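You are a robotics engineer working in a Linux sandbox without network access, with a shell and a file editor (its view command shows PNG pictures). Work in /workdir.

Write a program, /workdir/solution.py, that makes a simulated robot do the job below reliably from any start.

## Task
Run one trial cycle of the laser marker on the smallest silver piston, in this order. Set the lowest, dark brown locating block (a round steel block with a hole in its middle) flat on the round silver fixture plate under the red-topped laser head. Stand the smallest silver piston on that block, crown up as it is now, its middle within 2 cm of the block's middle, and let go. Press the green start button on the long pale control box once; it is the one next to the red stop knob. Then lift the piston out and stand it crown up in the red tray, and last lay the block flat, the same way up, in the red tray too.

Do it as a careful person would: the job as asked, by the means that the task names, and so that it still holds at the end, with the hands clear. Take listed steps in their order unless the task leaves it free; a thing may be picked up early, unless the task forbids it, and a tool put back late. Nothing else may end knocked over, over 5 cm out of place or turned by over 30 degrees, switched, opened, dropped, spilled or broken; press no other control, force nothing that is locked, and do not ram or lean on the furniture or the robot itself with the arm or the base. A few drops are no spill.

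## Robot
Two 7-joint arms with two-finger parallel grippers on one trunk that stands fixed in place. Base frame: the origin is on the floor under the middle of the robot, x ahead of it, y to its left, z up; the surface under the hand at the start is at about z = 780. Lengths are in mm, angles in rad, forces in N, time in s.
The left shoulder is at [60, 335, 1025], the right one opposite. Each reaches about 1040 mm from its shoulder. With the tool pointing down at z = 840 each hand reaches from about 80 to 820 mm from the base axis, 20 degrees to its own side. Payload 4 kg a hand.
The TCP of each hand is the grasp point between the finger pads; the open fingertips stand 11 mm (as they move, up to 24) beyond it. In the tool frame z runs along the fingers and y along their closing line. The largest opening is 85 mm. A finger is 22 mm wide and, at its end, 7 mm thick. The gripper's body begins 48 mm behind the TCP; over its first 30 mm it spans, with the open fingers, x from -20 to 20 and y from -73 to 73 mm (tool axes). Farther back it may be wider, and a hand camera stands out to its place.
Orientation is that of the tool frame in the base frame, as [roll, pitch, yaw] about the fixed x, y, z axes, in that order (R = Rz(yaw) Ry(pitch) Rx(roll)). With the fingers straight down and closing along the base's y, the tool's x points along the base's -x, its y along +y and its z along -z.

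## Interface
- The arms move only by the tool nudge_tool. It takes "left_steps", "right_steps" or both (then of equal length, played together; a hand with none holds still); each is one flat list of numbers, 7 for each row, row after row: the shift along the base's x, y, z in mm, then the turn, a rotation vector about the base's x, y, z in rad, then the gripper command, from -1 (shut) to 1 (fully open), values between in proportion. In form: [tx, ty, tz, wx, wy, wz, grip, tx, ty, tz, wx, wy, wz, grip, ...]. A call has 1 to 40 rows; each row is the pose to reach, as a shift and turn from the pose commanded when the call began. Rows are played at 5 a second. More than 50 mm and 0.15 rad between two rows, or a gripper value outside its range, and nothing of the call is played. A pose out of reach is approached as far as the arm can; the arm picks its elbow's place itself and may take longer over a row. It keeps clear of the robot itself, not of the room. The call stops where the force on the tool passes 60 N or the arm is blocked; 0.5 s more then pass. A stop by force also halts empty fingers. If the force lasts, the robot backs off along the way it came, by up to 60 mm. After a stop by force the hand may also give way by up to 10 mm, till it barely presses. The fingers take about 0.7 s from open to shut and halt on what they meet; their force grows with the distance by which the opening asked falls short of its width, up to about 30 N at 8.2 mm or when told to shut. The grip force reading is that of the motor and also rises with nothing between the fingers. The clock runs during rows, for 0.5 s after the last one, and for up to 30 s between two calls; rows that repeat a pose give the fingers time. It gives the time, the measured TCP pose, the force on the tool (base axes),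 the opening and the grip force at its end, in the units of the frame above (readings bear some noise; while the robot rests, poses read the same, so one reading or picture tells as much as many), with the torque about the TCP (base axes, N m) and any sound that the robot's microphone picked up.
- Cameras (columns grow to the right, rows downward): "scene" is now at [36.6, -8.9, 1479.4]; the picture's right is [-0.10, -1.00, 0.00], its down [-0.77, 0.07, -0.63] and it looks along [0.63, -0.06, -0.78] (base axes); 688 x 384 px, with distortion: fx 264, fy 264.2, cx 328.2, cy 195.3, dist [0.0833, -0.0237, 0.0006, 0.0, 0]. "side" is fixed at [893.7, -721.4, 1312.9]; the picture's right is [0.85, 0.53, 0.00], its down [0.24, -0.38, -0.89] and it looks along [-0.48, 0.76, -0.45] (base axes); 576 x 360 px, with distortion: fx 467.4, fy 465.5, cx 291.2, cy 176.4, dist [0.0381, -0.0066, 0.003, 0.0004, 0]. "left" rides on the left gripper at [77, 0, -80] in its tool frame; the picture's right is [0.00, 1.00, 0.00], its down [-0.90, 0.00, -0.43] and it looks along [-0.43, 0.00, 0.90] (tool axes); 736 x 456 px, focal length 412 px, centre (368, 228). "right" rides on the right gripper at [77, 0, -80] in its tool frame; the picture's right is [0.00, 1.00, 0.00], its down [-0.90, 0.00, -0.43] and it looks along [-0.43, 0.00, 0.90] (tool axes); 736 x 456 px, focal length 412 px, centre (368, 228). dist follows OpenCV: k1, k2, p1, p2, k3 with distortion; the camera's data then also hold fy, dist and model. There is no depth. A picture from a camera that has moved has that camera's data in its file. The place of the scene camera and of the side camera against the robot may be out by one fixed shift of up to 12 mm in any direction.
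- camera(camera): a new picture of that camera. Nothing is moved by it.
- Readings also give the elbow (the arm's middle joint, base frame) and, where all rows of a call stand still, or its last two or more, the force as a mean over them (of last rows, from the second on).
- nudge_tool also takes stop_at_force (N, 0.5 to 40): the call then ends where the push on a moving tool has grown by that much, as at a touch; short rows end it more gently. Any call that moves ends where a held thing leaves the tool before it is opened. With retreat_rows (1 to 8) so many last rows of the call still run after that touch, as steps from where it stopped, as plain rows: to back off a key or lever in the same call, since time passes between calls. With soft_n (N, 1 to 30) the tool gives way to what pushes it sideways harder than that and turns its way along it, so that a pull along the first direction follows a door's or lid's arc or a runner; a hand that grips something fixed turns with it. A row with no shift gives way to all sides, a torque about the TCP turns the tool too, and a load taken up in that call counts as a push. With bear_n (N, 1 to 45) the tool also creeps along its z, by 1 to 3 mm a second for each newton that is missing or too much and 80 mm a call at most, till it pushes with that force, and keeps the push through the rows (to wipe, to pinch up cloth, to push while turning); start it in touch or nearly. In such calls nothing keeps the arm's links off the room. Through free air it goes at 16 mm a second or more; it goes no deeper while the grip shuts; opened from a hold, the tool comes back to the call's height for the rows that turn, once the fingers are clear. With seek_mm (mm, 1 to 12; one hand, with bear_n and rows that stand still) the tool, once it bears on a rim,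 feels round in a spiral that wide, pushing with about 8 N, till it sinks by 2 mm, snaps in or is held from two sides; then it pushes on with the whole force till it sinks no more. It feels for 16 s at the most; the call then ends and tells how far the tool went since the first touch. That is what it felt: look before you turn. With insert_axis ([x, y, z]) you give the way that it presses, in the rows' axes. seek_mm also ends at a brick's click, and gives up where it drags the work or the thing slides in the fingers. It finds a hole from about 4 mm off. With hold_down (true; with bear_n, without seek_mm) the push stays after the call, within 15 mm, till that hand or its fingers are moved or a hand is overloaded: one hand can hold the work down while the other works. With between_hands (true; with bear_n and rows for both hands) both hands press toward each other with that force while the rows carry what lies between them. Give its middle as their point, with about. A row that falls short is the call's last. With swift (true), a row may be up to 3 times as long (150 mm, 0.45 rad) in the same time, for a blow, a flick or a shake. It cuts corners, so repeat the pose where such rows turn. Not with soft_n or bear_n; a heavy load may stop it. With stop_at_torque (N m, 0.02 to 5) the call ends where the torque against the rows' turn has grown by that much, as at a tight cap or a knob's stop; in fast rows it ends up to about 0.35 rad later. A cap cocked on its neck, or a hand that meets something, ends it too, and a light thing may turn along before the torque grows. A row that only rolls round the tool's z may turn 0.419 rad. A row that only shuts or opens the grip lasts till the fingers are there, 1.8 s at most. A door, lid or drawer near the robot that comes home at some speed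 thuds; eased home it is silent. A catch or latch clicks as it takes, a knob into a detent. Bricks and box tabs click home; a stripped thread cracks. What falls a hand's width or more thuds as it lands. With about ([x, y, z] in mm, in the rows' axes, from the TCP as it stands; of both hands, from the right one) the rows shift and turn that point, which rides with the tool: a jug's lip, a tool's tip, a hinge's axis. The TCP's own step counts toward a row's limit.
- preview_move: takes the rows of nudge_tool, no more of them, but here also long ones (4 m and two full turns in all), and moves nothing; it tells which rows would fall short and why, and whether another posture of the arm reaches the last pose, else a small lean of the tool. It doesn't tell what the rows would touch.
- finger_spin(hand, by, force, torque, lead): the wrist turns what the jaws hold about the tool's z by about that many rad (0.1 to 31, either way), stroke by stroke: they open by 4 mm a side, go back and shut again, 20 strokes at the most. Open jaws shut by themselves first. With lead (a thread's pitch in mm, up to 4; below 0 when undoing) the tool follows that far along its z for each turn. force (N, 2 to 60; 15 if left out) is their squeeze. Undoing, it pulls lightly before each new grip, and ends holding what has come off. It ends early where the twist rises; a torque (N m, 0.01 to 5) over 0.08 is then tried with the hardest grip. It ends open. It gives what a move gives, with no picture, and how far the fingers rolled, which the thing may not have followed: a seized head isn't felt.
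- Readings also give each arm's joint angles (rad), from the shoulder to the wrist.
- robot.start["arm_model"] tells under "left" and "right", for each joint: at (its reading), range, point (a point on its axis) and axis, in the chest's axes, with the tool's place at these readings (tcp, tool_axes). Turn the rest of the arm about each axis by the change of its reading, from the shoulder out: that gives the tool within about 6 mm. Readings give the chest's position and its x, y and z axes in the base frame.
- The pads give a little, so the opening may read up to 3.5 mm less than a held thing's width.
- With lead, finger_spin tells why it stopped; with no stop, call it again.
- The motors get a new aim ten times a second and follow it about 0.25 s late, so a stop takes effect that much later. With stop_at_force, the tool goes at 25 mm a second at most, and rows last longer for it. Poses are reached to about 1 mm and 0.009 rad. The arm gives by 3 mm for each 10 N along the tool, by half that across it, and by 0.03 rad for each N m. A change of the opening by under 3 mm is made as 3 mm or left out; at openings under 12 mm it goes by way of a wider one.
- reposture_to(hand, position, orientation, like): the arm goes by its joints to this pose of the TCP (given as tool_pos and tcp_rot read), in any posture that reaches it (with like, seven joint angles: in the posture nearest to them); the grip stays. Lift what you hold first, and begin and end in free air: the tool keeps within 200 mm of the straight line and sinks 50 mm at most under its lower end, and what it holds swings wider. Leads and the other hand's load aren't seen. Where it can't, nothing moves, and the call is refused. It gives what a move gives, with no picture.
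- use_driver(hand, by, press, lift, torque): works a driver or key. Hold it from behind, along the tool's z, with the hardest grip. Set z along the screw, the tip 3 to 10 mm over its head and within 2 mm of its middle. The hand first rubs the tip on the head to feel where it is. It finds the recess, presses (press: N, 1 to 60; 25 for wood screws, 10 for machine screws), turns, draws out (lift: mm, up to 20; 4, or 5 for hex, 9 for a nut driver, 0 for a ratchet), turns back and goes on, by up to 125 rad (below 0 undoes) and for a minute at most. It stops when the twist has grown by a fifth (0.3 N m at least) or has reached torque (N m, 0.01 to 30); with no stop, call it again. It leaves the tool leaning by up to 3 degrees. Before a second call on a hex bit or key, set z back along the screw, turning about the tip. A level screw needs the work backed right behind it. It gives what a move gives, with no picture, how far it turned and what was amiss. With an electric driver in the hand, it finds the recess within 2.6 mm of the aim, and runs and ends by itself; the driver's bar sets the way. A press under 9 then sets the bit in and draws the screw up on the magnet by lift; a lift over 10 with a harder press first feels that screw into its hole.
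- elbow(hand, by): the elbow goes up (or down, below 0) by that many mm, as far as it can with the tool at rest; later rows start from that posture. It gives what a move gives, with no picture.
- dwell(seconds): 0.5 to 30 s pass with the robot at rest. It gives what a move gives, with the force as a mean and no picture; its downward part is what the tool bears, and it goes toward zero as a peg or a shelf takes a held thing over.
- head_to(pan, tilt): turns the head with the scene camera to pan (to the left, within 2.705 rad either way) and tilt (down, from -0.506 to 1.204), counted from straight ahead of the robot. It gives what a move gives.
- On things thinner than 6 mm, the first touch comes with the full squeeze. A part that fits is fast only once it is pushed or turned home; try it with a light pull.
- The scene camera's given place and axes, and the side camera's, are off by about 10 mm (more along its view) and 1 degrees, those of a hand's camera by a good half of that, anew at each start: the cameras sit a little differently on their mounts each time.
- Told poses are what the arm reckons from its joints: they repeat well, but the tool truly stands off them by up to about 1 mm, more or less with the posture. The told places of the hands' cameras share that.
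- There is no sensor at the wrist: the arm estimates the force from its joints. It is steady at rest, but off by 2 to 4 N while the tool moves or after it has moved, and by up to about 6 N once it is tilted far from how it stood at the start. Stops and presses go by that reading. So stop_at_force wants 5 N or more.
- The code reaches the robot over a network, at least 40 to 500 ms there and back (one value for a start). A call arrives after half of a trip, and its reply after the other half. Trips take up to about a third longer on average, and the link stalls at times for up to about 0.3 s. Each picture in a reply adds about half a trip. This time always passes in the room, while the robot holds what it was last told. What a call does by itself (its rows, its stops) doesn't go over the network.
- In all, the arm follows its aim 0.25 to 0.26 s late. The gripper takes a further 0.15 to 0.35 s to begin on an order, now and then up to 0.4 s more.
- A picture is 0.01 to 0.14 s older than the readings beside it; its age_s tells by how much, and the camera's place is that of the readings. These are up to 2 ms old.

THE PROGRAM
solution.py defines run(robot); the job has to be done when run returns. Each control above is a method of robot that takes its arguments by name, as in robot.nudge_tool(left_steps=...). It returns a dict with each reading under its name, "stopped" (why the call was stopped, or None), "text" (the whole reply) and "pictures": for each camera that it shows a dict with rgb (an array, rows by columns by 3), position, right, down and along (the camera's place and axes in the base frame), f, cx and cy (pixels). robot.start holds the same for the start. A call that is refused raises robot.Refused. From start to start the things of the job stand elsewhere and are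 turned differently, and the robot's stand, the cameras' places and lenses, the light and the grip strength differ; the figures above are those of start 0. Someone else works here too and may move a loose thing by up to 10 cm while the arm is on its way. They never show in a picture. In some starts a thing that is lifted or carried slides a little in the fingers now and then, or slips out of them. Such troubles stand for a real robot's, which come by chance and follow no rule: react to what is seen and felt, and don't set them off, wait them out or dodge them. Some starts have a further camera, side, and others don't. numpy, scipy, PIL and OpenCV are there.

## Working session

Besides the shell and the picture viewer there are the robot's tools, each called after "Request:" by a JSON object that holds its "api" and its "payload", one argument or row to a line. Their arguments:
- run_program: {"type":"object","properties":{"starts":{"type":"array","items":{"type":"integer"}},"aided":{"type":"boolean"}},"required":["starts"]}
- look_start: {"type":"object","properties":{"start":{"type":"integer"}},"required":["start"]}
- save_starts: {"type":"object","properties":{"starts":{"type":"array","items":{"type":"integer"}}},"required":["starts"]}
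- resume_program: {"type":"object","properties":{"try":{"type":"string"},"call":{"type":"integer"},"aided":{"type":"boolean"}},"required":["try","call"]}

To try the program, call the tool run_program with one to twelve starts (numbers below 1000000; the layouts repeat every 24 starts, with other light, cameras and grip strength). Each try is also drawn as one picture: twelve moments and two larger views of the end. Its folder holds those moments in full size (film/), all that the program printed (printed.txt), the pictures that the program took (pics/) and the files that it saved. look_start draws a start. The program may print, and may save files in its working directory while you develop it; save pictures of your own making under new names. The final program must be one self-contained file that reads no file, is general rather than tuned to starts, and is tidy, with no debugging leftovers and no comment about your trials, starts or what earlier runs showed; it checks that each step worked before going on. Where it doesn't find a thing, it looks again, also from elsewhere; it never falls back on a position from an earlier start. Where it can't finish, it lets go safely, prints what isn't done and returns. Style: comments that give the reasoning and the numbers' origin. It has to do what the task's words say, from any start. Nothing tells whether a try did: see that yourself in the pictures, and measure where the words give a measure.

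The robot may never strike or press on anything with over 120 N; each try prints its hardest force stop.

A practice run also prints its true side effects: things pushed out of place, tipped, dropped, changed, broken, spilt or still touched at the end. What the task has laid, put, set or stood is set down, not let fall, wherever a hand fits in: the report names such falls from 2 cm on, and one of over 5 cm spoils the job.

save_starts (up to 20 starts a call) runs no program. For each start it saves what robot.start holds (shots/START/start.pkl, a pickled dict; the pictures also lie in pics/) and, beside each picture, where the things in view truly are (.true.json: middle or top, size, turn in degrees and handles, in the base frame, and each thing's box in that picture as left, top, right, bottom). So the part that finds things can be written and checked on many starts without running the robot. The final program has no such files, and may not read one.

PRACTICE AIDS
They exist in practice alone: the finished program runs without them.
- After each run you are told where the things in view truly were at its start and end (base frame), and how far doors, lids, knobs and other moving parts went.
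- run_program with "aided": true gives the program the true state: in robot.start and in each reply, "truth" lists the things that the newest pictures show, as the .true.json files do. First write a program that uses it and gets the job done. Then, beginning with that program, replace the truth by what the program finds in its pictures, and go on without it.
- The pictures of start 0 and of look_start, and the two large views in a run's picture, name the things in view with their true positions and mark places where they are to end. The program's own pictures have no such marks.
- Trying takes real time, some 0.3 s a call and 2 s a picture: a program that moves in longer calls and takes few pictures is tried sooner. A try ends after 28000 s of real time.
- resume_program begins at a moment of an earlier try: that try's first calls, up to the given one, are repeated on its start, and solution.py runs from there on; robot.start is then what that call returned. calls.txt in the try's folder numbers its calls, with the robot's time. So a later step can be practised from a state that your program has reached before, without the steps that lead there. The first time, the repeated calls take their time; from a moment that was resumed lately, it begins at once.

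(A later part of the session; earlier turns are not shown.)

```bash
cd /workdir && sed -n 420,1100p main.py
```

```text
        self.tilt = TILT
        self.opening = FULL_OPENING
        self.held = None
        self.wrist_limit = np.inf    # how far ahead the wrist may go

    @property
    def place(self):
        return np.array(self.reply['left_tool_pos'], float)

    @property
    def axes(self):
        return Rotation.from_euler('xyz', self.reply['left_tcp_rot']).as_matrix()

    @property
    def heading(self):
        return unwrapped(np.arctan2(self.axes[1, 0], self.axes[0, 0]), self.place)

    @property
    def width(self):
        return self.reply['left_width']

    def at_ease(self, place, heading, tilt):
        wrist = place - WRIST * hand_axes(heading, tilt)[:, 2]
        nearest, farthest = wrist_reach(place, tilt)
        return nearest < apart(wrist, SHOULDER) < farthest and wrist[0] < self.wrist_limit

    def headings(self, place, tilt=TILT):
        """The range of easy headings at a place. For near things the wrist swings out to the left."""
        lever, distance = WRIST * np.sin(tilt), apart(place, SHOULDER)
        nearest, farthest = wrist_reach(place, tilt)

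        def angle(cosine):
            return np.arccos(np.clip(cosine, -1, 1))

        least, most = (angle((distance ** 2 + lever ** 2 - reach ** 2) / (2 * distance * lever))
                       for reach in (nearest, farthest))
        # Little is allowed toward the trunk, and it fades out so that paths have no jump.
        inward = -least if least > 0 else min(most, 0.6, (distance - lever - nearest) / 80)
        turn = min(angle((place[0] - self.wrist_limit) / lever), 2.7)
        low, high = np.clip(bearing(place) + np.array([-most, inward]), -turn, turn)
        return low, high

    def reposture(self, place, heading, tilt=TILT):
        """Take a pose with all joints well within their ranges."""
        like = [-bearing(place), 0.4, 0.0, 2.0, 0.0, 1.2 - 1.8 * tilt, bearing(place) - heading]
        orientation = Rotation.from_matrix(hand_axes(heading, tilt)).as_euler('xyz')
        self.reply = self.robot.reposture_to(
            hand='left', position=[float(v) for v in place], orientation=orientation.tolist(),
            like=[float(v) for v in like])
        self.tilt = tilt

    def nudge(self, rows, **guard):
        """Play rows of (shift, turn); True unless stopped."""
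        steps = np.c_[rows, np.full(len(rows), 2 * self.opening / FULL_OPENING - 1)]
        self.reply = self.robot.nudge_tool(left_steps=steps.ravel().tolist(), **guard)
        stopped = self.reply['stopped'] or ''
        if self.held and ('left the tool' in stopped or not self.grips()):
            self.held = None
            raise Slipped
        return not stopped

    def play(self, way, **guard):
        """Go through (x, y, z, heading, tilt) poses; True unless stopped.

        Rows are the difference to the measured pose, which makes up for any sag.
        """
        for first in range(0, len(way), 40):
            rows = [[*(pose[:3] - self.place),
                     *Rotation.from_matrix(hand_axes(*pose[3:]) @ self.axes.T).as_rotvec()]
                    for pose in way[first:first + 40]]
            if not self.nudge(rows, **guard):
                return False
        return True

    def way(self, corners, step, heading=None):
        """Poses along straight legs, turning evenly but always within easy reach."""
        corners = np.array([self.place, *corners])
        run = np.r_[0, np.cumsum(np.linalg.norm(np.diff(corners, axis=0), axis=1) + 1e-3)]
        fine = np.c_[np.array([np.interp(np.linspace(0, run[-1], 200), run, c) for c in corners.T]).T,
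                     np.linspace(self.heading, self.heading if heading is None else heading, 200),
                     np.linspace(np.arcsin(self.axes[2, 0]), self.tilt, 200)]
        if self.tilt == TILT:
            fine[1:, 3] = [np.clip(pose[3], *self.headings(pose[:3])) for pose in fine[1:]]
        change = np.diff(fine, axis=0)
        rows = np.maximum(np.linalg.norm(change[:, :3], axis=1) / step,
                          np.linalg.norm(change[:, 3:], axis=1) / 0.11)    # a row may turn 0.15
        rows = np.r_[0, np.cumsum(rows + 1e-9)]
        marks = np.linspace(0, rows[-1], int(np.ceil(rows[-1])) + 1)[1:]
        return np.array([np.interp(marks, rows, c) for c in fine.T]).T

    def feel(self, goal, force, step):
        """Move gently until something is touched; True if it was."""
        return not self.play(self.way([goal], step), stop_at_force=force)

    def move(self, *corners, heading=None, tilt=None, step=30.0):
        """Move through free air (30 a row is 150 mm/s) and make sure of arriving."""
        self.tilt = self.tilt if tilt is None else tilt
        for attempt in range(4):
            way = self.way(corners, step, heading)
            if not self.play(way) and 'force' in self.reply['stopped']:
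                break
            askew = Rotation.from_matrix(hand_axes(*way[-1, 3:]) @ self.axes.T).magnitude()
            if np.linalg.norm(self.place - way[-1, :3]) < 3 and askew < 0.04:
                return
            corners = corners[-1:]
            # Short twice: a joint is at its end. Unwinding it takes room.
            if attempt == 1 and self.place[2] > HEADROOM + 20:
                self.reposture(self.place, self.heading, self.tilt)
        raise Unfinished(f'the hand did not get to {np.round(corners[-1])}')

    def jaws(self, opening):
        self.opening = opening
        self.nudge(np.zeros((2, 6)))

    def grips(self):
        """Whether something keeps the fingers apart; neither thing is under 40 across."""
        return self.width > max(self.opening + 1.5, 40)


def park_right_arm(robot):
    """Up and out to its own side, clear of the tray, the button and the left arm."""
    shift = np.array([330.0, -680.0, 1200.0]) - robot.start['right_tool_pos']
    count = max(int(np.linalg.norm(shift) / 30), 5)
    rows = [np.r_[shift * share, 0, 0, -0.47 * share, 1]
            for share in np.linspace(0, 1, count + 1)[1:]]
    robot.nudge_tool(right_steps=np.concatenate(rows).tolist())


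# ---------------------------------------------------------------- the job

class Job:
    def __init__(self, robot):
        self.robot = robot
        self.arm = Arm(robot)
        self.mount = np.zeros(6)
        self.tops = {}          # the middle of each disc's top, as last seen
        self.tray = None
        self.hang = None        # from the grasp point to the middle of the held thing's foot
        self.placed = {}        # where block and piston have been set down and seen to stand
        self.piston_handled = False
        self.pressed = False

    # ---- getting about

    def head_front(self):
        """Beyond this x the hand has to stay low."""
        return self.tops[PLATE][0] - HEAD_FRONT if PLATE in self.tops else np.inf

    def go(self, goal, heading=None):
        """Move the empty hand; under the laser head it goes in and out low and straight."""
        arm, front = self.arm, self.head_front()
        if goal[0] > front + 5:
            goal = at(goal, min(goal[2], HEADROOM))
            if arm.place[0] <= front + 5:
                self.go(at((front, goal[1]), max(goal[2], min(arm.place[2], HOVER))), heading)
                arm.move(at((front, goal[1]), goal[2]))
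            arm.move(goal, heading=heading, step=15)
            return
        if arm.place[0] > front + 5:
            arm.move(at(arm.place, HEADROOM - 2), step=15)
            arm.move(at((front, arm.place[1]), HEADROOM - 2), step=20)
        if arm.place[2] < HEADROOM + 20 and goal[2] > HEADROOM + 20:
            arm.move(at(arm.place, HEADROOM + 25), step=20)
        arm.move(goal, heading=heading)

    def stand_off(self, xy, z, ahead, heading=None):
        """A hand pose from which xy lies so far ahead, outside the laser head's zone."""
        if xy[0] > self.head_front():
            return at((min(xy[0] - ahead, self.head_front()), xy[1]), z), 0.0
        heading = bearing(xy) if heading is None else heading
        for _ in range(3):    # place and easy heading depend on each other
            place = at(xy[:2] - ahead * direction(heading), z)
            heading = np.clip(heading, *self.arm.headings(place))
        return place, heading

    def obstacles(self, but):
        found = [(lambda xy, disc=disc: np.linalg.norm(xy - self.tops[disc][:2], axis=1) - disc.radius,
                  self.tops[disc][2]) for disc in (BLOCK, PISTON) if disc is not but and disc in self.tops]
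        if self.tray is not None:
            found.append((lambda xy: np.abs(tray_gap(xy, self.tray) + TRAY_WALL / 2) - TRAY_WALL / 2,
                          TRAY_RIM))
        return found

    def best_heading(self, disc, grasp, opening):
        """The heading that leaves the hand most room at a grasp point, and a mark for it."""
        obstacles = self.obstacles(but=disc)
        low, high = self.arm.headings(grasp)
        low_above, high_above = self.arm.headings(grasp + (0, 0, 65))
        low, high = max(low, low_above), min(high, high_above)
        easy = 0.0 if grasp[0] > self.head_front() else bearing(grasp)
        marks = []
        for heading in np.linspace(min(low, high), high, 30):
            room = clearance(grasp, hand_axes(heading), opening, obstacles)
            marks.append((min(room, 12) - 2 * abs(heading - easy), heading))
        mark, heading = max(marks)
        return heading, mark

    # ---- finding

    def look(self):
        return View(self.robot.camera(camera='left')['pictures']['left'], self.mount)

    def load(self):
        disc = self.arm.held
        return disc and (disc, self.arm.place + self.hang + (0, 0, disc.height))

    def sight(self, view, disc):
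        """Where a disc shows (or None), and its crown's heading if it is the piston, fallen over."""
        top = spot_standing(view, disc)
        fallen = top is None and disc is PISTON and self.piston_handled and spot_fallen_piston(view)
        return fallen or (top, None)

    def survey(self, lookout):
        """Note, roughly, whatever is still missing and shows from this lookout."""
        self.go(at((min(lookout[0], self.head_front()), lookout[1]), lookout[2]), lookout[3])
        view = self.look()
        for disc in (BLOCK, PISTON, PLATE, BUTTON):
            top = None if disc in self.tops else self.sight(view, disc)[0]
            if top is not None:
                self.tops[disc] = top
        if self.tray is None:
            self.tray = spot_tray(view)[0]

    def search(self, name, measure, last_seen=None):
        """Measure a thing where it is thought to be; failing that, look for it, nearby first."""
        lookouts = LOOKOUTS + SPARE_LOOKOUTS
        if last_seen is not None:
            lookouts = sorted(lookouts, key=lambda lookout: apart(lookout, last_seen))
        if measure():
            return
        for lookout in lookouts:
            self.survey(lookout)
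            if measure():
                return
        raise Unfinished(f'the {name} was not found')

    def find(self, disc):
        """Measure the middle of a disc's top from close by. A fallen piston is stood up first."""
        def measure():
            misses = 0
            for _ in range(8):
                if disc not in self.tops or misses == 2:
                    break
                guess = self.tops[disc]
                ahead, height = ((30, HOVER), (0, HOVER + 50))[misses]
                if guess[0] > self.head_front():
                    height += 25    # seen from before the laser head, the fixture is far ahead
                self.go(*self.stand_off(guess, height, ahead, self.near_heading(guess)))
                top, crown = self.sight(self.look(), disc)
                if top is None:
                    misses += 1
                    continue
                self.tops[disc] = top
                if apart(top, guess) < 30:    # else it was seen too much from the side
                    if crown is None:
                        return True
                    self.stand_up(top, crown)
            self.tops.pop(disc, None)
            return False

        self.search(disc.name, measure, self.tops.get(disc))
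        return self.tops[disc]

    def near_heading(self, xy):
        """Keep the heading when already close by, to save needless turning."""
        return self.arm.heading if apart(self.arm.place, xy) < 100 else None

    def measure_tray(self):
        """Look at the tray from above until three of its sides show."""
        for height in (980, 1010, 1040):
            if self.tray is None:
                return False
            # A held thing hides what is straight below.
            self.go(*self.stand_off(self.tray, height, 150 if self.arm.held else 60))
            tray, sure = spot_tray(self.look(), self.load())
            if tray is not None:
                self.tray = tray
            if sure:
                return True
        self.tray = None
        return False

    def find_tray(self):
        self.search('red tray', self.measure_tray, self.tray)

    def calibrate(self):
        """Learn how the camera really sits by seeing the block from five poses.

        Turning the hand tells a shift of the camera from a shift of the block, and
        rising tells a tilt from a shift. If the sightings disagree, the block was
        moved or misread in between, and all are taken anew.
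        """
        for _ in range(4):
            top = self.find(BLOCK)
            low, high = self.arm.headings(at(top, HOVER))
            first = min(high, max(bearing(top), low + 1.3))
            second = max(low, first - 1.3)
            sightings = []
            for heading, rise, ahead, aside in ((first, 0, 60, 60), (first, -45, 20, 0),
                                                (second, -45, 20, 0), (second, 0, 60, -60),
                                                (second, 50, 40, 0)):
                xy = top[:2] + aside * direction(heading + np.pi / 2)
                self.go(*self.stand_off(xy, HOVER + rise, ahead, heading))
                view = self.look()
                seen = spot(view, BLOCK, BLOCK.usual_top)
                if seen is not None:
                    outline = view.pixels(seen[:2] + BLOCK.radius * SPOKES[::8], seen[2])
                    sightings.append((view.picture, outline))
            if len(sightings) >= 4:
                mount, misfit = fit_mount(sightings, top)
                if misfit < 2.0:    # the arm itself is only true to about 1
                    self.mount = mount
                    return
        raise Unfinished('the hand camera could not be calibrated')

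    def prepare(self):
        park_right_arm(self.robot)
        self.arm.reposture(LOOKOUTS[0][:3], LOOKOUTS[0][3])
        for lookout in LOOKOUTS:
            if len(self.tops) < 4 or self.tray is None:
                self.survey(lookout)
        self.arm.wrist_limit = self.find(PLATE)[0] - 172    # wrist clear of the laser head
        self.calibrate()
        self.find(PISTON)
        self.find_tray()
        self.arm.wrist_limit = self.find(PLATE)[0] - 172

    # ---- handling

    def pick(self, disc):
        """Grip a disc that has just been found; False if it is not there after all."""
        arm, top = self.arm, self.tops[disc]
        below_top = np.array([0, 0, disc.height - disc.grip])
        heading, _ = self.best_heading(disc, top - below_top, FULL_OPENING)
        self.go(at(top[:2] - 15 * direction(heading), top[2] + 50), heading)
        top = spot(self.look(), disc, top[2], near=top)
        if top is None:
            return False
        self.tops[disc] = top
        arm.move(at(top, min(arm.place[2], top[2] + 28)), step=15)    # fingertips 12 above it
        if arm.feel(top - below_top, force=10, step=6):
            return False
        # A last look, so as not to close on a thing that has been moved meanwhile.
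        top = spot(self.look(), disc, top[2], near=top)
        if top is None or apart(top, arm.place) > 6:
            return False
        self.piston_handled |= disc is PISTON
        arm.jaws(disc.shut_to)
        if not (arm.grips() and abs(arm.width - 2 * disc.radius) < 4):    # the pads give a little
            return False
        arm.held, self.hang = disc, np.array([0, 0, -disc.grip])
        self.placed.pop(disc, None)
        return True

    def measure_hang(self):
        """See how the held thing sits, for it may have slid."""
        view, (disc, expected) = self.look(), self.load()
        top = spot(view, disc, expected[2], near=expected)
        if top is not None:
            self.hang = top - (0, 0, disc.height) - self.arm.place
        return view

    def carry(self, *corners, heading=None, step=30.0):
        """Take the held thing's foot over these places, just high enough to clear everything."""
        level = CARRY_FOOT - self.hang[2]
        if max(xy[0] for xy in (self.arm.place, *corners)) > self.head_front() + 5:
            level = min(level, HEADROOM)
        if abs(self.arm.place[2] - level) > 3:
            self.arm.move(at(self.arm.place, level), step=12)
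        self.arm.move(*(at(xy, level) for xy in corners), heading=heading, step=step)

    def route(self, goal, obstacles):
        """A way with one bend that avoids passing over other things, should the load slip."""
        start, plate = self.arm.place[:2], self.tops[PLATE]
        bends = [(start + goal) / 2] + [np.array([x, y])    # over the free front of the bench
                                        for x in np.linspace(plate[0] - 460, plate[0] - 200, 8)
                                        for y in np.linspace(plate[1] - 620, plate[1] + 60, 18)]

        def cost(bend):
            total = 0.0
            for a, b in ((start, bend), (bend, goal)):
                points = np.linspace(a, b, 30)
                too_near = sum(np.maximum(60 - distance(points), 0).mean() for distance, _ in obstacles)
                total += apart(a, b) * (1 + 0.3 * too_near)
            return total

        return min(bends, key=cost), goal

    def set_down(self, foot, opening=FULL_OPENING):
        """Lower the held thing until it is borne and let go; False if that is not at its level."""
        arm, disc = self.arm, self.arm.held
        self.measure_hang()
        goal = foot - self.hang
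        arm.move(at(goal, arm.place[2]), step=15)
        # Forces read up to 4 wrong in motion; the piston tips only under far more than 8.
        touched = arm.feel(goal + (0, 0, 8), force=8, step=6) or arm.feel(goal - (0, 0, 16), 7, 1.5)
        self.measure_hang()
        if not touched or abs(arm.place[2] + self.hang[2] - foot[2]) > 9:
            return False
        self.let_go(opening)
        self.tops[disc] = foot + (0, 0, disc.height)
        return True

    def let_go(self, opening=FULL_OPENING):
        """Open, and rise straight out of the way."""
        arm = self.arm
        arm.held = None
        arm.jaws(opening)
        arm.move(at(arm.place, max(arm.place[2], HEADROOM - 2)), step=12)
        if opening < FULL_OPENING:
            arm.jaws(FULL_OPENING)

    def free_place(self, disc, tilt=TILT):
        """A place and heading on the bare front of the bench, roomy and near the hand."""
        obstacles, choices = self.obstacles(but=disc), []
        for back in (270, 330):
            for right in range(0, 500, 50):
                grasp = at(self.tops[PLATE][:2] - (back, right), BENCH + disc.grip)
                heading = np.clip(bearing(grasp), *self.arm.headings(grasp, tilt))
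                room = min([110] + [distance(grasp[None, :2])[0] for distance, _ in obstacles])
                hand_room = min(25, clearance(grasp, hand_axes(heading, tilt), FULL_OPENING, obstacles))
                choices.append((room + 3 * hand_room - 0.1 * apart(grasp, self.arm.place),
                                heading, *grasp[:2]))
        _, heading, *xy = max(choices)
        return np.array(xy), heading

    def put_aside(self):
        """Stand the held thing on the bench, from where it can be taken up afresh."""
        disc = self.arm.held
        self.leave_fixture()
        xy, heading = self.free_place(disc)
        self.carry(xy, heading=heading)
        if not self.set_down(at(xy, BENCH)):
            self.tops[disc] = at(xy, disc.usual_top)
            self.let_go()    # it has been lowered until it touched, so it does not fall

    def stand_up(self, middle, crown):
        """Put the fallen piston back on its foot.

        Gripped across its axis with the wrist over its crown, it is stood up by swinging
        the wrist back a quarter turn, or as much of that as the bench allows: within 45
        degrees it settles on its foot. Where there is no room for that grip, it is only
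        fetched to a free place, and stood up at the next look.
        """
        arm, obstacles = self.arm, self.obstacles(but=PISTON)
        grasp = middle + at(7 * direction(crown), 2)    # on the ring belt; fingertips off the bench
        above = grasp + (0, 0, 110)
        crown = bearing(grasp) + np.clip(unwrapped(crown, grasp) - bearing(grasp), -2.9, 2.9)
        tilts = [tilt for tilt in (-0.5, -0.3, -0.1) if grasp[0] < self.gate()[0] + 30
                 and arm.at_ease(grasp, crown, tilt) and arm.at_ease(above, crown, tilt)
                 and clearance(grasp, hand_axes(crown, tilt), FULL_OPENING, obstacles) > 3]
        if tilts:
            arm.reposture(above, crown, tilts[0])
            arm.move(grasp + (0, 0, 55))
        else:
            grasp = middle + (0, 0, 2)
            self.go(grasp + (0, 0, 55), self.best_heading(PISTON, grasp, FULL_OPENING)[0])
        try:
            if not arm.feel(grasp, force=10, step=6):
                arm.jaws(0)
            if arm.grips():
                arm.held = PISTON
                arm.move(at(grasp, HEADROOM), step=12)
                if grasp[0] > self.head_front():
                    arm.move(at((self.gate()[0], grasp[1]), HEADROOM), step=20)
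                xy, heading = self.free_place(PISTON, 1.0 if tilts else TILT)
                arm.move(at(xy, HEADROOM), heading=heading, tilt=0.0 if tilts else TILT)
                arm.move(at(xy, BENCH + 60), tilt=1.0 if tilts else TILT, step=12)
                arm.feel(at(xy, BENCH + 20), force=7, step=2)
        except Slipped:
            pass    # it lies near the hand, where the next look goes anyway
        self.tops[PISTON] = at(arm.place, PISTON.usual_top)
        self.let_go()
        if tilts:
            arm.move(at(arm.place, HOVER))
            arm.reposture(*self.stand_off(self.tops[PISTON], HOVER, 30))

    def gate(self):
        """Straight before the plate: from here on the way in is free of the other pistons."""
        return self.tops[PLATE][:2] - (200, 0)

    def leave_fixture(self):
        if self.arm.place[0] > self.head_front():
            self.carry(np.array([self.gate()[0], self.arm.place[1]]), step=20)
            self.measure_hang()

    def seat(self, disc):
        """Where the disc's foot belongs in the fixture."""
        return at(self.tops[PLATE], PLATE.usual_top) if disc is BLOCK else self.tops[BLOCK]

    def bring_to_fixture(self, disc):
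        plate = self.tops[PLATE]
        if self.arm.place[0] < self.gate()[0]:
            self.carry(*self.route(self.gate(), self.obstacles(but=disc)), heading=0.0)
        self.carry(plate[:2] - (90, 0), heading=0.0, step=20)
        view = self.measure_hang()    # from here the fixture shows beyond the held thing
        if disc is PISTON:
            block = spot(view, BLOCK, self.tops[BLOCK][2], near=self.tops[BLOCK])
            if block is None or apart(block, self.tops[BLOCK]) > 8:
                del self.placed[BLOCK]
                return False
        self.carry(self.seat(disc)[:2], step=20)
        return self.set_down(self.seat(disc))

    def tray_slot(self, disc, opening):
        """Foot place and heading in the tray: the piston at the far end, the block where there is room."""
        along = direction(self.tray[2])
        if along @ (self.tray[:2] - self.gate()) < 0:
            along = -along
        other = [self.tops[d] for d in (BLOCK, PISTON) if d is not disc and d in self.tops]
        choices = []
        for shift in np.arange(-55, 56, 5):
            foot = at(self.tray[:2] + shift * along, TRAY_FLOOR)
            heading, mark = self.best_heading(disc, foot + (0, 0, disc.grip), opening)
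            room = min([apart(foot, top) - BLOCK.radius - PISTON.radius for top in other] + [25])
            preferred = 55 if disc is PISTON else -45
            choices.append((mark + room - 0.15 * abs(shift - preferred), heading, *foot))
        _, heading, *foot = max(choices)
        return np.array(foot), heading

    def bring_to_tray(self, disc):
        opening = min(2 * disc.radius + 10, FULL_OPENING)
        self.leave_fixture()
        for _ in range(3):
            foot, heading = self.tray_slot(disc, opening)
            self.carry(foot[:2], heading=heading)
            if tray_still_there(self.look(), self.tray, self.load()):
                return self.set_down(foot, opening)
            if not self.measure_tray():
                break
        return False

    def stands_in(self, disc, place):
        """Whether the disc was last seen upright at the level and place where it belongs."""
        foot = self.tops[disc] - (0, 0, disc.height)
        if place == 'fixture':    # half of the 20 that the task allows
            return apart(foot, self.seat(disc)) < 10 and abs(foot[2] - self.seat(disc)[2]) < 7
        return tray_gap(foot[:2], self.tray) < -disc.radius and abs(foot[2] - TRAY_FLOOR) < 7

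    def transfer(self, disc, place):
        """One try at taking a disc to the fixture or the tray, checked by a look afterwards."""
        if place == 'tray' and self.tray is None:
            self.find_tray()
        self.find(disc)
        try:
            if not self.pick(disc):
                self.let_go()
                if place == 'tray' and self.stands_in(disc, place):    # in a corner, out of reach
                    self.placed[disc] = place
            elif (self.bring_to_fixture if place == 'fixture' else self.bring_to_tray)(disc):
                self.placed[disc] = place
                self.check(place, disc)
            else:
                self.put_aside()
        except Slipped:
            # It lies on the way just travelled; the next try finds it and starts over.
            self.tops[disc] = at(self.arm.place, disc.usual_top)
            self.let_go()

    def check(self, place, disc):
        """See that what was set down stands right; in the tray also what was there before."""
        discs = [disc]
        if place == 'tray':
            self.find_tray()
            discs = [d for d in (BLOCK, PISTON) if self.placed.get(d) == place]
        for d in discs:
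            del self.placed[d]
            self.find(d)
            if self.stands_in(d, place):
                self.placed[d] = place

    def press_start(self):
        """Press with the shut fingertips, on and on without lifting until the button clicks."""
        arm = self.arm
        top = self.find(BUTTON)
        arm.jaws(0)
        # The lowest edge of the shut, leaning fingertips is 5 ahead of the grasp point and 26 below.
        touch = at(top[:2] - 5 * direction(arm.heading), top[2] + 26)
        arm.move(touch + (0, 0, 12), step=15)
        # Hand and arm give about 1 for each newton, so each push adds little force.
        for depth in (23, 5, 5, 5, 5, 5, 5, 5):
            free = arm.play(arm.way([arm.place - (0, 0, depth)], step=1.5))
            self.pressed = 'click' in str(arm.reply.get('heard'))
            if self.pressed or not free or arm.reply['left_wrist_force'][2] > 40:
                break
        arm.move(at(touch, HOVER), step=15)
        arm.jaws(FULL_OPENING)

    def open_steps(self):
        """The steps not yet done, in order, each as (words, action)."""
        def moves(place, *discs):
            return [(f'{disc.name} to the {place}', lambda disc=disc: self.transfer(disc, place))
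                    for disc in discs if self.placed.get(disc) != place]

        marking = [*moves('fixture', BLOCK, PISTON), ('press start', self.press_start)]
        return ([] if self.pressed else marking) + moves('tray', PISTON, BLOCK)

    def work(self):
        self.prepare()
        for _ in range(25):    # five steps, and room to repeat each
            if not self.open_steps():
                return
            self.open_steps()[0][1]()
        raise Unfinished('too many tries')

    def withdraw(self):
        """Leave nothing in the hand, and the hand high and clear."""
        if self.arm.held:
            self.put_aside()
        self.arm.jaws(FULL_OPENING)
        self.go(at((min(self.arm.place[0], self.head_front()), self.arm.place[1]), HOVER + 40))


def run(robot):
    job = Job(robot)
    for part in (job.work, job.withdraw):
        try:
            part()
        except (Unfinished, Slipped, robot.Refused) as trouble:
            print('Stopped:', trouble)
    left = [words for words, _ in job.open_steps()]
    print('Not done: ' + ', '.join(left) if left else 'The trial cycle is done.')
```

```bash
cd /workdir && cat shim.py; ls runs; ls runs/007_start3; grep -vE "^(play|look)" runs/007_start3/dev.txt | sed -n 60,200p | cut -c1-220
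```

```text
# ---- development logging (not part of the final program)
import pickle as _pk, time as _tm
_LOG=open('dev.txt','w')
def _say(*a): print(*a,file=_LOG,flush=True)
def _r(v):
    if isinstance(v,np.ndarray): return np.round(v,2 if v.size>3 or abs(v).max()<20 else 1).tolist()
    if isinstance(v,Disc): return v.name
    if isinstance(v,View): return 'V'
    if isinstance(v,(tuple,list)): return [_r(x) for x in v]
    if isinstance(v,(float,np.floating)): return round(float(v),2)
    return v
_N=[0]
def _wrap(o,name,args=True,post=None):
    f=getattr(o,name) if not isinstance(o,dict) else o[name]
    def g(*a,**k):
        b=a if isinstance(o,dict) else a[1:]
        try: r=f(*a,**k)
        except Exception as e:
            _say('!!',name,_r(b) if args else '',type(e).__name__,e); raise
        _say(name,_r(b) if args else '',{x:_r(y) for x,y in k.items()} if k and args else '','->',_r(r),post(*a) if post else '')
        return r
    if isinstance(o,dict): o[name]=g
    else: setattr(o,name,g)
def _st(a,*_): 
    r=a.reply; return f"@{_r(a.place)} h{a.heading:.2f} t{r['t']} w{r['left_width']} F{r['left_wrist_force']} q{np.round(r['left_joint angles'],2).tolist()} {r.get('stopped') or ''} {r.get('heard') or ''} "+' '.join(x for x in r.get('text','').split('\n') if not x.startswith(('t:','left','right','chest','head','stopped')))
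_wrap(Arm,'play',False,_st); _wrap(Arm,'jaws',True,_st); _wrap(Arm,'reposture',True,_st)
for _n in ('spot','spot_tray','tray_still_there','spot_fallen_piston'): _wrap(globals(),_n)
_wrap(globals(),'fit_mount',False)
def _pic(j): _N[0]+=1; return f'pic{_N[0]}'
_wrap(Job,'look',True,_pic)
for _n in ('pick','set_down','tray_slot','stands_in','transfer','put_aside','press_start','prepare','survey','find','stand_up','free_place'): _wrap(Job,_n)
_wrap(Job,'route',False); _wrap(Job,'measure_hang',True,lambda j:_r(j.hang))
003_start0
004_start0
004_start21
005_start1
005_start10
005_start11
005_start12
005_start2
005_start3
005_start4
005_start5
005_start6
005_start7
005_start8
005_start9
006_start3
007_start3
calls.txt
dev.txt
film
film.png
pics
printed.txt
solution.py
spot_tray ['V', ['piston', [311.8, -103.0, 997.9]]]  -> [[339.8, -302.7, 2.3], np.True_] 
tray_slot ['piston', 66.2]  -> [[364.3, -327.7, 784.0], -2.18] 
tray_still_there ['V', [339.8, -302.7, 2.3], ['piston', [363.6, -328.8, 890.7]]]  -> False 
!! play  Slipped 
jaws [85.0]  -> None @[283.8, -172.6, 975.6] h-1.20 t357.5 w85.2 F[-0.4, -0.8, -1.0] q[0.59, 0.39, -0.7, 1.94, 0.79, 0.34, -0.65]   
transfer ['piston', 'tray']  -> None 
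spot ['V', 'piston', 828.0]  -> None 
spot ['V', 'piston', 869.0]  -> None 
spot_fallen_piston ['V']  -> None 
spot ['V', 'piston', 828.0]  -> None 
spot ['V', 'piston', 869.0]  -> None 
spot_fallen_piston ['V']  -> None 
spot ['V', 'piston', 828.0]  -> None 
spot ['V', 'piston', 869.0]  -> None 
spot_fallen_piston ['V']  -> None 
survey [[380, -260, 1010, -1.3]]  -> None 
spot ['V', 'piston', 828.0]  -> None 
spot ['V', 'piston', 869.0]  -> None 
spot_fallen_piston ['V']  -> [[282.9, -78.7, 808.1], 2.03] 
survey [[270, -40, 990, -1.7]]  -> None 
spot ['V', 'piston', 828.0]  -> None 
spot ['V', 'piston', 869.0]  -> None 
spot_fallen_piston ['V']  -> [[284.0, -79.0, 808.1], 2.03] 
reposture [[280.9, -72.7, 920.1], 1.83, -0.5]  -> None @[281.1, -72.6, 920.4] h1.82 t376.8 w85.2 F[-1.2, 1.4, 0.4] q[1.39, 0.29, 0.55, 2.17, -0.99, 0.42, -1.86]   
jaws [0]  -> None @[280.7, -72.5, 810.6] h1.83 t382.9 w55.5 F[-1.0, 1.1, 0.3] q[1.25, 0.58, 0.39, 2.29, -2.03, 0.41, -0.83]   
free_place ['piston', 1.0]  -> [[411.0, -94.0], -0.89] 
jaws [85.0]  -> None @[412.0, -94.4, 816.2] h-0.88 t398.4 w84.8 F[-0.3, 2.7, -0.8] q[0.81, 0.88, -0.07, 2.37, 0.0, -1.11, 0.05]   
reposture [[392.9, -71.2, 940.0], -0.88]  -> None @[392.7, -70.6, 940.0] h-0.89 t404.3 w84.8 F[-0.5, 1.1, 0.7] q[0.85, 0.31, -0.03, 2.1, 0.03, 0.09, -0.01]   
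stand_up [[284.0, -79.0, 808.1], 2.03]  -> None 
spot ['V', 'piston', 828.0]  -> [413.1, -95.9, 827.0] 
find ['piston']  -> [413.1, -95.9, 827.0] 
spot ['V', 'piston', 826.96] {'near': [413.1, -95.9, 827.0]} -> [412.8, -95.7, 827.3] 
spot ['V', 'piston', 827.31] {'near': [412.8, -95.7, 827.3]} -> [413.2, -95.9, 828.1] 
jaws [51.0]  -> None @[413.0, -95.5, 810.6] h-0.92 t412.0 w56.0 F[-0.2, -0.7, 0.4] q[0.82, 0.67, -0.05, 2.12, 0.04, -0.28, 0.03]   
pick ['piston']  -> True 
tray_slot ['piston', 66.2]  -> [[364.3, -327.7, 784.0], -2.18] 
tray_still_there ['V', [339.8, -302.7, 2.3], ['piston', [363.7, -327.7, 890.9]]]  -> False 
spot_tray ['V', ['piston', [280.1, -165.0, 996.8]]]  -> [[313.1, -392.3, 2.5], np.True_] 
tray_slot ['piston', 66.2]  -> [[344.3, -417.4, 784.0], -2.0] 
tray_still_there ['V', [313.1, -392.3, 2.5], ['piston', [345.1, -417.6, 891.0]]]  -> True 
spot ['V', 'piston', 891.0] {'near': [345.1, -417.6, 891.0]} -> [344.8, -417.6, 891.6] 
measure_hang []  -> V [-0.3, -0.0, -30.4]
spot ['V', 'piston', 832.1] {'near': [344.4, -417.3, 832.1]} -> [344.8, -417.2, 832.7] 
measure_hang []  -> V [0.1, 0.1, -29.8]
jaws [66.2]  -> None @[344.4, -416.2, 814.6] h-2.00 t434.0 w66.4 F[0.7, 1.5, -1.3] q[0.74, 1.39, -1.13, 0.74, 0.69, 0.92, 0.77]   
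jaws [85.0]  -> None @[343.9, -416.2, 869.9] h-2.00 t437.0 w85.2 F[-0.5, 0.9, -1.4] q[0.76, 1.32, -1.13, 0.68, 0.65, 1.02, 0.76]   
set_down [[344.3, -417.4, 784.0], 66.2]  -> True 
spot_tray ['V', None]  -> [[313.5, -393.8, 2.5], np.True_] 
spot ['V', 'piston', 828.0]  -> [344.7, -417.1, 830.9] 
find ['piston']  -> [344.7, -417.1, 830.9] 
stands_in ['piston', 'tray']  -> True 
transfer ['piston', 'tray']  -> None 
spot ['V', 'block', 814.0]  -> [742.1, 256.7, 822.2] 
find ['block']  -> [742.1, 256.7, 822.2] 
spot ['V', 'block', 822.16] {'near': [742.1, 256.7, 822.2]} -> [742.2, 256.5, 822.1] 
spot ['V', 'block', 822.14] {'near': [742.2, 256.5, 822.1]} -> [742.4, 256.3, 822.6] 
jaws [0.0]  -> None @[742.0, 256.8, 816.2] h0.01 t457.0 w71.2 F[-0.8, 1.3, 3.1] q[0.19, 0.82, 0.07, 1.64, 0.64, 0.09, -0.79]   
pick ['block']  -> True 
spot ['V', 'block', 877.2] {'near': [541.9, 257.2, 877.2]} -> [542.6, 256.9, 877.0] 
measure_hang []  -> V [0.7, -0.3, -28.2]
tray_slot ['block', 82.0]  -> [[274.8, -362.1, 784.0], -0.67] 
tray_still_there ['V', [313.5, -393.8, 2.5], ['block', [274.7, -362.6, 877.9]]]  -> True 
spot ['V', 'block', 877.93] {'near': [274.7, -362.6, 877.9]} -> [274.1, -362.5, 877.4] 
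measure_hang []  -> V [0.1, -0.2, -28.7]
spot ['V', 'block', 817.93] {'near': [273.6, -361.3, 817.9]} -> [274.0, -361.2, 818.3] 
measure_hang []  -> V [0.5, -0.1, -28.3]
jaws [82.0]  -> None @[274.9, -361.5, 811.1] h-0.68 t478.3 w82.0 F[0.2, 0.2, -0.5] q[1.62, 0.97, 0.34, 1.34, 0.39, 0.44, -1.13]   
jaws [85.0]  -> None @[274.5, -360.8, 870.3] h-0.67 t480.9 w84.8 F[-0.6, 1.2, -1.0] q[1.6, 0.88, 0.3, 1.31, 0.38, 0.55, -1.06]   
set_down [[274.8, -362.1, 784.0], 82.0]  -> True 
spot_tray ['V', None]  -> [[313.8, -393.0, 2.5], np.True_] 
spot ['V', 'block', 814.0]  -> [274.3, -362.5, 813.9] 
find ['block']  -> [274.3, -362.5, 813.9] 
stands_in ['block', 'tray']  -> True 
spot ['V', 'piston', 828.0]  -> [344.5, -417.6, 831.1] 
find ['piston']  -> [344.5, -417.6, 831.1] 
stands_in ['piston', 'tray']  -> True 
transfer ['block', 'tray']  -> None 
jaws [85.0]  -> None @[334.4, -388.8, 939.8] h-1.21 t487.6 w84.8 F[-1.1, 1.8, -1.9] q[1.08, 0.82, -0.25, 1.19, 0.33, 0.54, -0.21]   
```

```bash
cd /workdir && cat runs/007_start3/printed.txt; grep -n "tray_still_there\|tray_slot\|spot_tray" runs/007_start3/dev.txt | cut -c1-200; echo; sed -n 1,200p runs/007_start3/dev.txt | grep -n "" | sed -n 95,175p | cut -c1-200
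```

```text
[]
39:tray_slot ['piston', 66.2]  -> [[420.2, -255.4, 784.0], -1.95] 
58:tray_slot ['piston', 66.2]  -> [[420.2, -255.4, 784.0], -1.95] 
119:tray_slot ['piston', 66.2]  -> [[420.2, -255.4, 784.0], -1.95] 
123:tray_still_there ['V', [387.0, -233.0, 2.5], ['piston', [419.4, -255.6, 891.0]]]  -> False 
127:spot_tray ['V', ['piston', [311.8, -103.0, 997.9]]]  -> [[339.8, -302.7, 2.3], np.True_] 
128:tray_slot ['piston', 66.2]  -> [[364.3, -327.7, 784.0], -2.18] 
132:tray_still_there ['V', [339.8, -302.7, 2.3], ['piston', [363.6, -328.8, 890.7]]]  -> False 
192:tray_slot ['piston', 66.2]  -> [[364.3, -327.7, 784.0], -2.18] 
196:tray_still_there ['V', [339.8, -302.7, 2.3], ['piston', [363.7, -327.7, 890.9]]]  -> False 
200:spot_tray ['V', ['piston', [280.1, -165.0, 996.8]]]  -> [[313.1, -392.3, 2.5], np.True_] 
201:tray_slot ['piston', 66.2]  -> [[344.3, -417.4, 784.0], -2.0] 
205:tray_still_there ['V', [313.1, -392.3, 2.5], ['piston', [345.1, -417.6, 891.0]]]  -> True 
222:spot_tray ['V', None]  -> [[313.5, -393.8, 2.5], np.True_] 
249:tray_slot ['block', 82.0]  -> [[274.8, -362.1, 784.0], -0.67] 
252:tray_still_there ['V', [313.5, -393.8, 2.5], ['block', [274.7, -362.6, 877.9]]]  -> True 
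269:spot_tray ['V', None]  -> [[313.8, -393.0, 2.5], np.True_] 

95:jaws [0]  -> None @[481.8, -50.3, 810.1] h-0.72 t313.6 w55.5 F[-1.9, -0.5, 0.5] q[0.79, 1.06, 0.16, 0.91, -0.13, 1.47, 0.06]   
96:play   -> True @[482.7, -50.6, 872.1] h-0.72 t315.3 w55.5 F[-0.3, 0.1, -1.5] q[0.78, 1.01, 0.16, 0.82, -0.12, 1.62, 0.06]   
97:free_place ['piston', 1.0]  -> [[471.0, -44.0], -0.74] 
98:play   -> True @[470.1, -43.7, 871.9] h-0.74 t316.7 w55.5 F[-0.4, 0.9, -2.5] q[0.82, 0.73, 0.14, 1.36, -0.11, 1.06, 0.09]   
99:play   -> True @[471.2, -44.5, 839.6] h-0.74 t319.5 w55.5 F[-1.9, 1.6, -1.0] q[0.61, 0.8, -0.16, 2.36, -0.05, -1.02, 0.14]   
100:play   -> False @[471.8, -44.4, 819.0] h-0.74 t322.9 w55.5 F[-1.1, 1.6, 0.5] q[0.61, 0.87, -0.16, 2.35, -0.04, -1.08, 0.14] stopped in row 14 (left hand): the force on the tool changed by as much 
101:jaws [85.0]  -> None @[471.6, -44.3, 818.7] h-0.74 t324.5 w85.2 F[-1.0, 1.3, -0.2] q[0.61, 0.87, -0.16, 2.35, -0.04, -1.08, 0.14]   
102:play   -> True @[471.5, -44.4, 870.2] h-0.75 t326.1 w85.2 F[-0.9, 0.4, 0.5] q[0.61, 0.7, -0.17, 2.36, -0.08, -0.91, 0.14]   
103:play   -> True @[470.5, -43.8, 939.9] h-0.73 t327.3 w85.2 F[-1.1, 1.3, -3.3] q[0.58, 0.47, -0.19, 2.32, -0.09, -0.64, 0.13]   
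104:reposture [[449.7, -24.1, 940.0], -0.74]  -> None @[450.0, -24.4, 940.2] h-0.74 t330.2 w85.2 F[-0.5, 2.7, -0.5] q[0.72, 0.32, -0.01, 2.08, -0.05, 0.1, 0.06]   
105:stand_up [[476.9, -45.9, 808.1], 5.56]  -> None 
106:play   -> True @[449.2, -23.4, 940.1] h-0.74 t331.0 w85.2 F[-1.0, 3.0, -0.8] q[0.72, 0.32, -0.01, 2.09, -0.05, 0.1, 0.06]   
107:look []  -> V pic12
108:spot ['V', 'piston', 828.0]  -> [471.1, -45.1, 826.1] 
109:find ['piston']  -> [471.1, -45.1, 826.1] 
110:play   -> True @[460.8, -34.4, 876.0] h-0.76 t332.5 w85.2 F[-0.6, 0.3, 1.1] q[0.7, 0.49, -0.04, 2.1, -0.04, -0.08, 0.07]   
111:look []  -> V pic13
112:spot ['V', 'piston', 826.07] {'near': [471.1, -45.1, 826.1]} -> [471.2, -45.2, 826.9] 
113:play   -> True @[470.9, -45.8, 854.5] h-0.77 t333.7 w85.2 F[-0.7, 1.4, 1.3] q[0.68, 0.56, -0.06, 2.08, -0.02, -0.13, 0.08]   
114:play   -> True @[471.6, -44.6, 810.5] h-0.77 t336.1 w85.2 F[0.8, 1.3, -0.3] q[0.68, 0.67, -0.05, 2.1, 0.02, -0.26, 0.04]   
115:look []  -> V pic14
116:spot ['V', 'piston', 826.92] {'near': [471.2, -45.2, 826.9]} -> [471.4, -45.1, 828.1] 
117:jaws [51.0]  -> None @[471.4, -44.6, 810.5] h-0.77 t338.4 w55.5 F[0.1, 1.7, -1.1] q[0.68, 0.68, -0.06, 2.11, 0.03, -0.27, 0.03]   
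118:pick ['piston']  -> True 
119:tray_slot ['piston', 66.2]  -> [[420.2, -255.4, 784.0], -1.95] 
120:play   -> True @[471.1, -45.1, 874.2] h-0.77 t340.2 w55.5 F[0.3, 1.6, -2.6] q[0.7, 0.52, -0.03, 2.06, 0.0, -0.07, 0.04]   
121:play   -> True @[419.4, -255.6, 874.0] h-1.95 t343.0 w55.5 F[-0.9, 2.6, -2.9] q[0.35, 1.12, -1.0, 1.2, 0.41, 0.81, 0.9]   
122:look []  -> V pic15
123:tray_still_there ['V', [387.0, -233.0, 2.5], ['piston', [419.4, -255.6, 891.0]]]  -> False 
124:play   -> True @[420.2, -255.4, 896.1] h-1.94 t344.1 w55.5 F[-0.3, 1.5, -5.5] q[0.35, 1.09, -1.0, 1.19, 0.4, 0.83, 0.88]   
125:play   -> True @[311.8, -103.0, 980.9] h-1.06 t346.7 w55.5 F[-0.3, 0.1, -2.0] q[0.78, 0.21, -0.3, 2.08, 0.3, 0.23, -0.27]   
126:look []  -> V pic16
127:spot_tray ['V', ['piston', [311.8, -103.0, 997.9]]]  -> [[339.8, -302.7, 2.3], np.True_] 
128:tray_slot ['piston', 66.2]  -> [[364.3, -327.7, 784.0], -2.18] 
129:play   -> True @[312.4, -102.8, 873.3] h-1.05 t349.4 w55.5 F[-0.7, 0.9, -2.3] q[1.1, 0.44, 0.1, 2.25, 0.33, -0.19, -0.32]   
130:play   -> True @[363.6, -328.8, 873.7] h-2.18 t352.1 w55.5 F[-0.1, 1.6, -3.4] q[0.55, 1.32, -1.29, 0.88, 0.71, 1.11, 0.93]   
131:look []  -> V pic17
132:tray_still_there ['V', [339.8, -302.7, 2.3], ['piston', [363.6, -328.8, 890.7]]]  -> False 
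133:play   -> True @[364.0, -328.5, 897.7] h-2.18 t353.3 w55.5 F[0.1, 2.3, -4.9] q[0.54, 1.3, -1.33, 0.87, 0.73, 1.14, 0.91]   
134:!! play  Slipped 
135:jaws [85.0]  -> None @[283.8, -172.6, 975.6] h-1.20 t357.5 w85.2 F[-0.4, -0.8, -1.0] q[0.59, 0.39, -0.7, 1.94, 0.79, 0.34, -0.65]   
136:play   -> True @[283.8, -172.6, 975.6] h-1.20 t358.2 w85.2 F[-0.4, -0.8, -1.0] q[0.59, 0.39, -0.7, 1.94, 0.79, 0.34, -0.65]   
137:transfer ['piston', 'tray']  -> None 
138:play   -> True @[272.9, -144.1, 940.3] h-1.20 t359.3 w85.2 F[0.5, 0.7, -0.1] q[0.75, 0.35, -0.47, 2.09, 0.93, 0.15, -0.83]   
139:look []  -> V pic18
140:spot ['V', 'piston', 828.0]  -> None 
141:spot ['V', 'piston', 869.0]  -> None 
142:spot_fallen_piston ['V']  -> None 
143:play   -> True @[284.4, -172.2, 989.6] h-1.20 t361.0 w85.2 F[0.0, 1.0, -0.9] q[0.54, 0.39, -0.78, 1.91, 0.73, 0.4, -0.59]   
144:look []  -> V pic19
145:spot ['V', 'piston', 828.0]  -> None 
146:spot ['V', 'piston', 869.0]  -> None 
147:spot_fallen_piston ['V']  -> None 
148:play   -> True @[379.7, -259.9, 1010.4] h-1.29 t363.8 w85.2 F[0.7, 2.5, 0.5] q[0.49, 0.69, -0.9, 1.45, 0.68, 0.65, -0.22]   
149:look []  -> V pic20
150:spot ['V', 'piston', 828.0]  -> None 
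151:spot ['V', 'piston', 869.0]  -> None 
152:spot_fallen_piston ['V']  -> None 
153:survey [[380, -260, 1010, -1.3]]  -> None 
154:play   -> True @[269.9, -39.9, 989.9] h-1.71 t367.5 w85.2 F[0.4, 1.0, 0.0] q[-0.37, 0.67, -1.58, 2.11, 0.58, 0.54, 0.25]   
155:look []  -> V pic21
156:spot ['V', 'piston', 828.0]  -> None 
157:spot ['V', 'piston', 869.0]  -> None 
158:spot_fallen_piston ['V']  -> [[282.9, -78.7, 808.1], 2.03] 
159:survey [[270, -40, 990, -1.7]]  -> None 
160:play   -> True @[286.4, -49.2, 939.4] h-1.71 t369.4 w85.2 F[-1.1, 1.4, -0.6] q[-0.24, 0.72, -1.37, 2.13, 0.68, 0.42, 0.26]   
161:look []  -> V pic22
162:spot ['V', 'piston', 828.0]  -> None 
163:spot ['V', 'piston', 869.0]  -> None 
164:spot_fallen_piston ['V']  -> [[284.0, -79.0, 808.1], 2.03] 
165:reposture [[280.9, -72.7, 920.1], 1.83, -0.5]  -> None @[281.1, -72.6, 920.4] h1.82 t376.8 w85.2 F[-1.2, 1.4, 0.4] q[1.39, 0.29, 0.55, 2.17, -0.99, 0.42, -1.86]   
166:play   -> True @[281.0, -72.8, 864.7] h1.82 t378.0 w85.2 F[-0.6, -0.2, 0.2] q[1.2, 0.41, 0.32, 2.24, -1.48, 0.31, -1.36]   
167:play   -> True @[280.7, -72.5, 810.2] h1.82 t380.8 w85.2 F[-0.4, 1.8, 0.8] q[1.25, 0.58, 0.39, 2.29, -2.02, 0.41, -0.83]   
168:jaws [0]  -> None @[280.7, -72.5, 810.6] h1.83 t382.9 w55.5 F[-1.0, 1.1, 0.3] q[1.25, 0.58, 0.39, 2.29, -2.03, 0.41, -0.83]   
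169:play   -> True @[280.3, -72.4, 872.3] h1.82 t384.7 w55.5 F[-0.7, 0.8, -2.2] q[1.17, 0.39, 0.28, 2.23, -1.36, 0.29, -1.47]   
170:free_place ['piston', 1.0]  -> [[411.0, -94.0], -0.89] 
171:play   -> True @[411.7, -94.8, 872.0] h-0.88 t390.5 w55.5 F[-1.3, 0.4, -1.6] q[0.92, 0.73, 0.07, 1.37, -0.05, 1.05, 0.04]   
172:play   -> True @[410.5, -93.3, 839.3] h-0.88 t393.3 w55.5 F[1.0, 1.8, -1.8] q[0.83, 0.79, -0.06, 2.38, -0.03, -1.02, 0.06]   
173:play   -> False @[411.9, -94.4, 816.0] h-0.89 t396.9 w55.5 F[-0.6, 3.0, 0.6] q[0.82, 0.88, -0.06, 2.37, -0.0, -1.12, 0.06] stopped in row 15 (left hand): the force on the tool changed by as much a
174:jaws [85.0]  -> None @[412.0, -94.4, 816.2] h-0.88 t398.4 w84.8 F[-0.3, 2.7, -0.8] q[0.81, 0.88, -0.07, 2.37, 0.0, -1.11, 0.05]   
175:play   -> True @[410.5, -94.0, 869.7] h-0.89 t400.0 w84.8 F[0.3, 0.1, -0.9] q[0.83, 0.69, -0.07, 2.38, -0.04, -0.93, 0.06]   
```

```bash
cd /workdir && ls runs/007_start3/pics | head -100; ls runs/007_start3/film; cat shim3.py; cat mont.py; cat rp.py
```

```text
163_left.json
163_left.png
165_left.json
165_left.png
181_left.json
181_left.png
183_left.json
183_left.png
187_left.json
187_left.png
194_left.json
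194_left.png
196_left.json
196_left.png
199_left.json
199_left.png
208_left.json
208_left.png
210_left.json
210_left.png
224_left.json
224_left.png
239_left.json
239_left.png
242_left.json
242_left.png
245_left.json
245_left.png
249_left.json
249_left.png
252_left.json
252_left.png
256_left.json
256_left.png
262_left.json
262_left.png
264_left.json
264_left.png
266_left.json
266_left.png
268_left.json
268_left.png
270_left.json
270_left.png
286_left.json
286_left.png
288_left.json
288_left.png
291_left.json
291_left.png
295_left.json
295_left.png
299_left.json
299_left.png
302_left.json
302_left.png
303_left.json
303_left.png
307_left.json
307_left.png
314_left.json
314_left.png
316_left.json
316_left.png
318_left.json
318_left.png
322_left.json
322_left.png
325_left.json
325_left.png
329_left.json
329_left.png
332_left.json
332_left.png
333_left.json
333_left.png
337_left.json
337_left.png
343_left.json
343_left.png
345_left.json
345_left.png
347_left.json
347_left.png
00_0s.png
01_37s.png
02_61s.png
03_87s.png
04_112s.png
05_142s.png
06_167s.png
07_213s.png
08_269s.png
09_333s.png
10_397s.png
11_489s.png
def run(robot):
    j=Job(robot); j.mount=np.array([2.4,2.2,6.,*np.radians([-0.32,0.5,-0.05])]); j.arm.wrist_limit=741-172
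    j.tops={PLATE:np.array([741,256,787.]),BLOCK:np.array([741,256,821.]),PISTON:np.array([483,7,828.]),BUTTON:np.array([538,-325,830.])}
    j.tray=np.array([387,-233,np.radians(146)]); j.pressed=True; j.piston_handled=True; j.placed={BLOCK:'fixture'}
    j.prepare=lambda:None
    j.work(); j.withdraw(); print(j.open_steps())
import sys, cv2, numpy as np, os
def mont(files,out,cols=3,w=640):
    ims=[]
    for f in files:
        im=cv2.imread(f) if isinstance(f,str) else f
        im=cv2.resize(im,(w,int(w*456/736)),interpolation=cv2.INTER_AREA if im.shape[1]>w else cv2.INTER_CUBIC)
        if isinstance(f,str): cv2.putText(im,'/'.join([f.split('/')[-3][-12:],os.path.basename(f)[:-4]]) if f.count('/')>=2 else f,(5,16),0,0.5,(0,255,255),1)
        ims.append(im)
    while len(ims)%cols: ims.append(np.zeros_like(ims[0]))
    cv2.imwrite(out,np.vstack([np.hstack(ims[i:i+cols]) for i in range(0,len(ims),cols)]))
if __name__=='__main__':
    mont(sys.argv[3:],'/workdir/pics/a.png',int(sys.argv[1]),int(sys.argv[2]))
import json,cv2,numpy as np,glob,pickle
def pic(path):
    j=json.load(open(path[:-4]+'.json')); j=j.get('camera',j) if isinstance(j.get('camera'),dict) else j
    j['rgb']=np.ascontiguousarray(cv2.imread(path)[...,::-1]); return j
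```

```bash
cd /workdir && P=runs/007_start3/pics; python mont.py 3 600 $P/239_left.png $P/245_left.png $P/249_left.png $P/252_left.png $P/256_left.png $P/262_left.png $P/266_left.png $P/295_left.png $P/299_left.png
```

```text
(no output)
```

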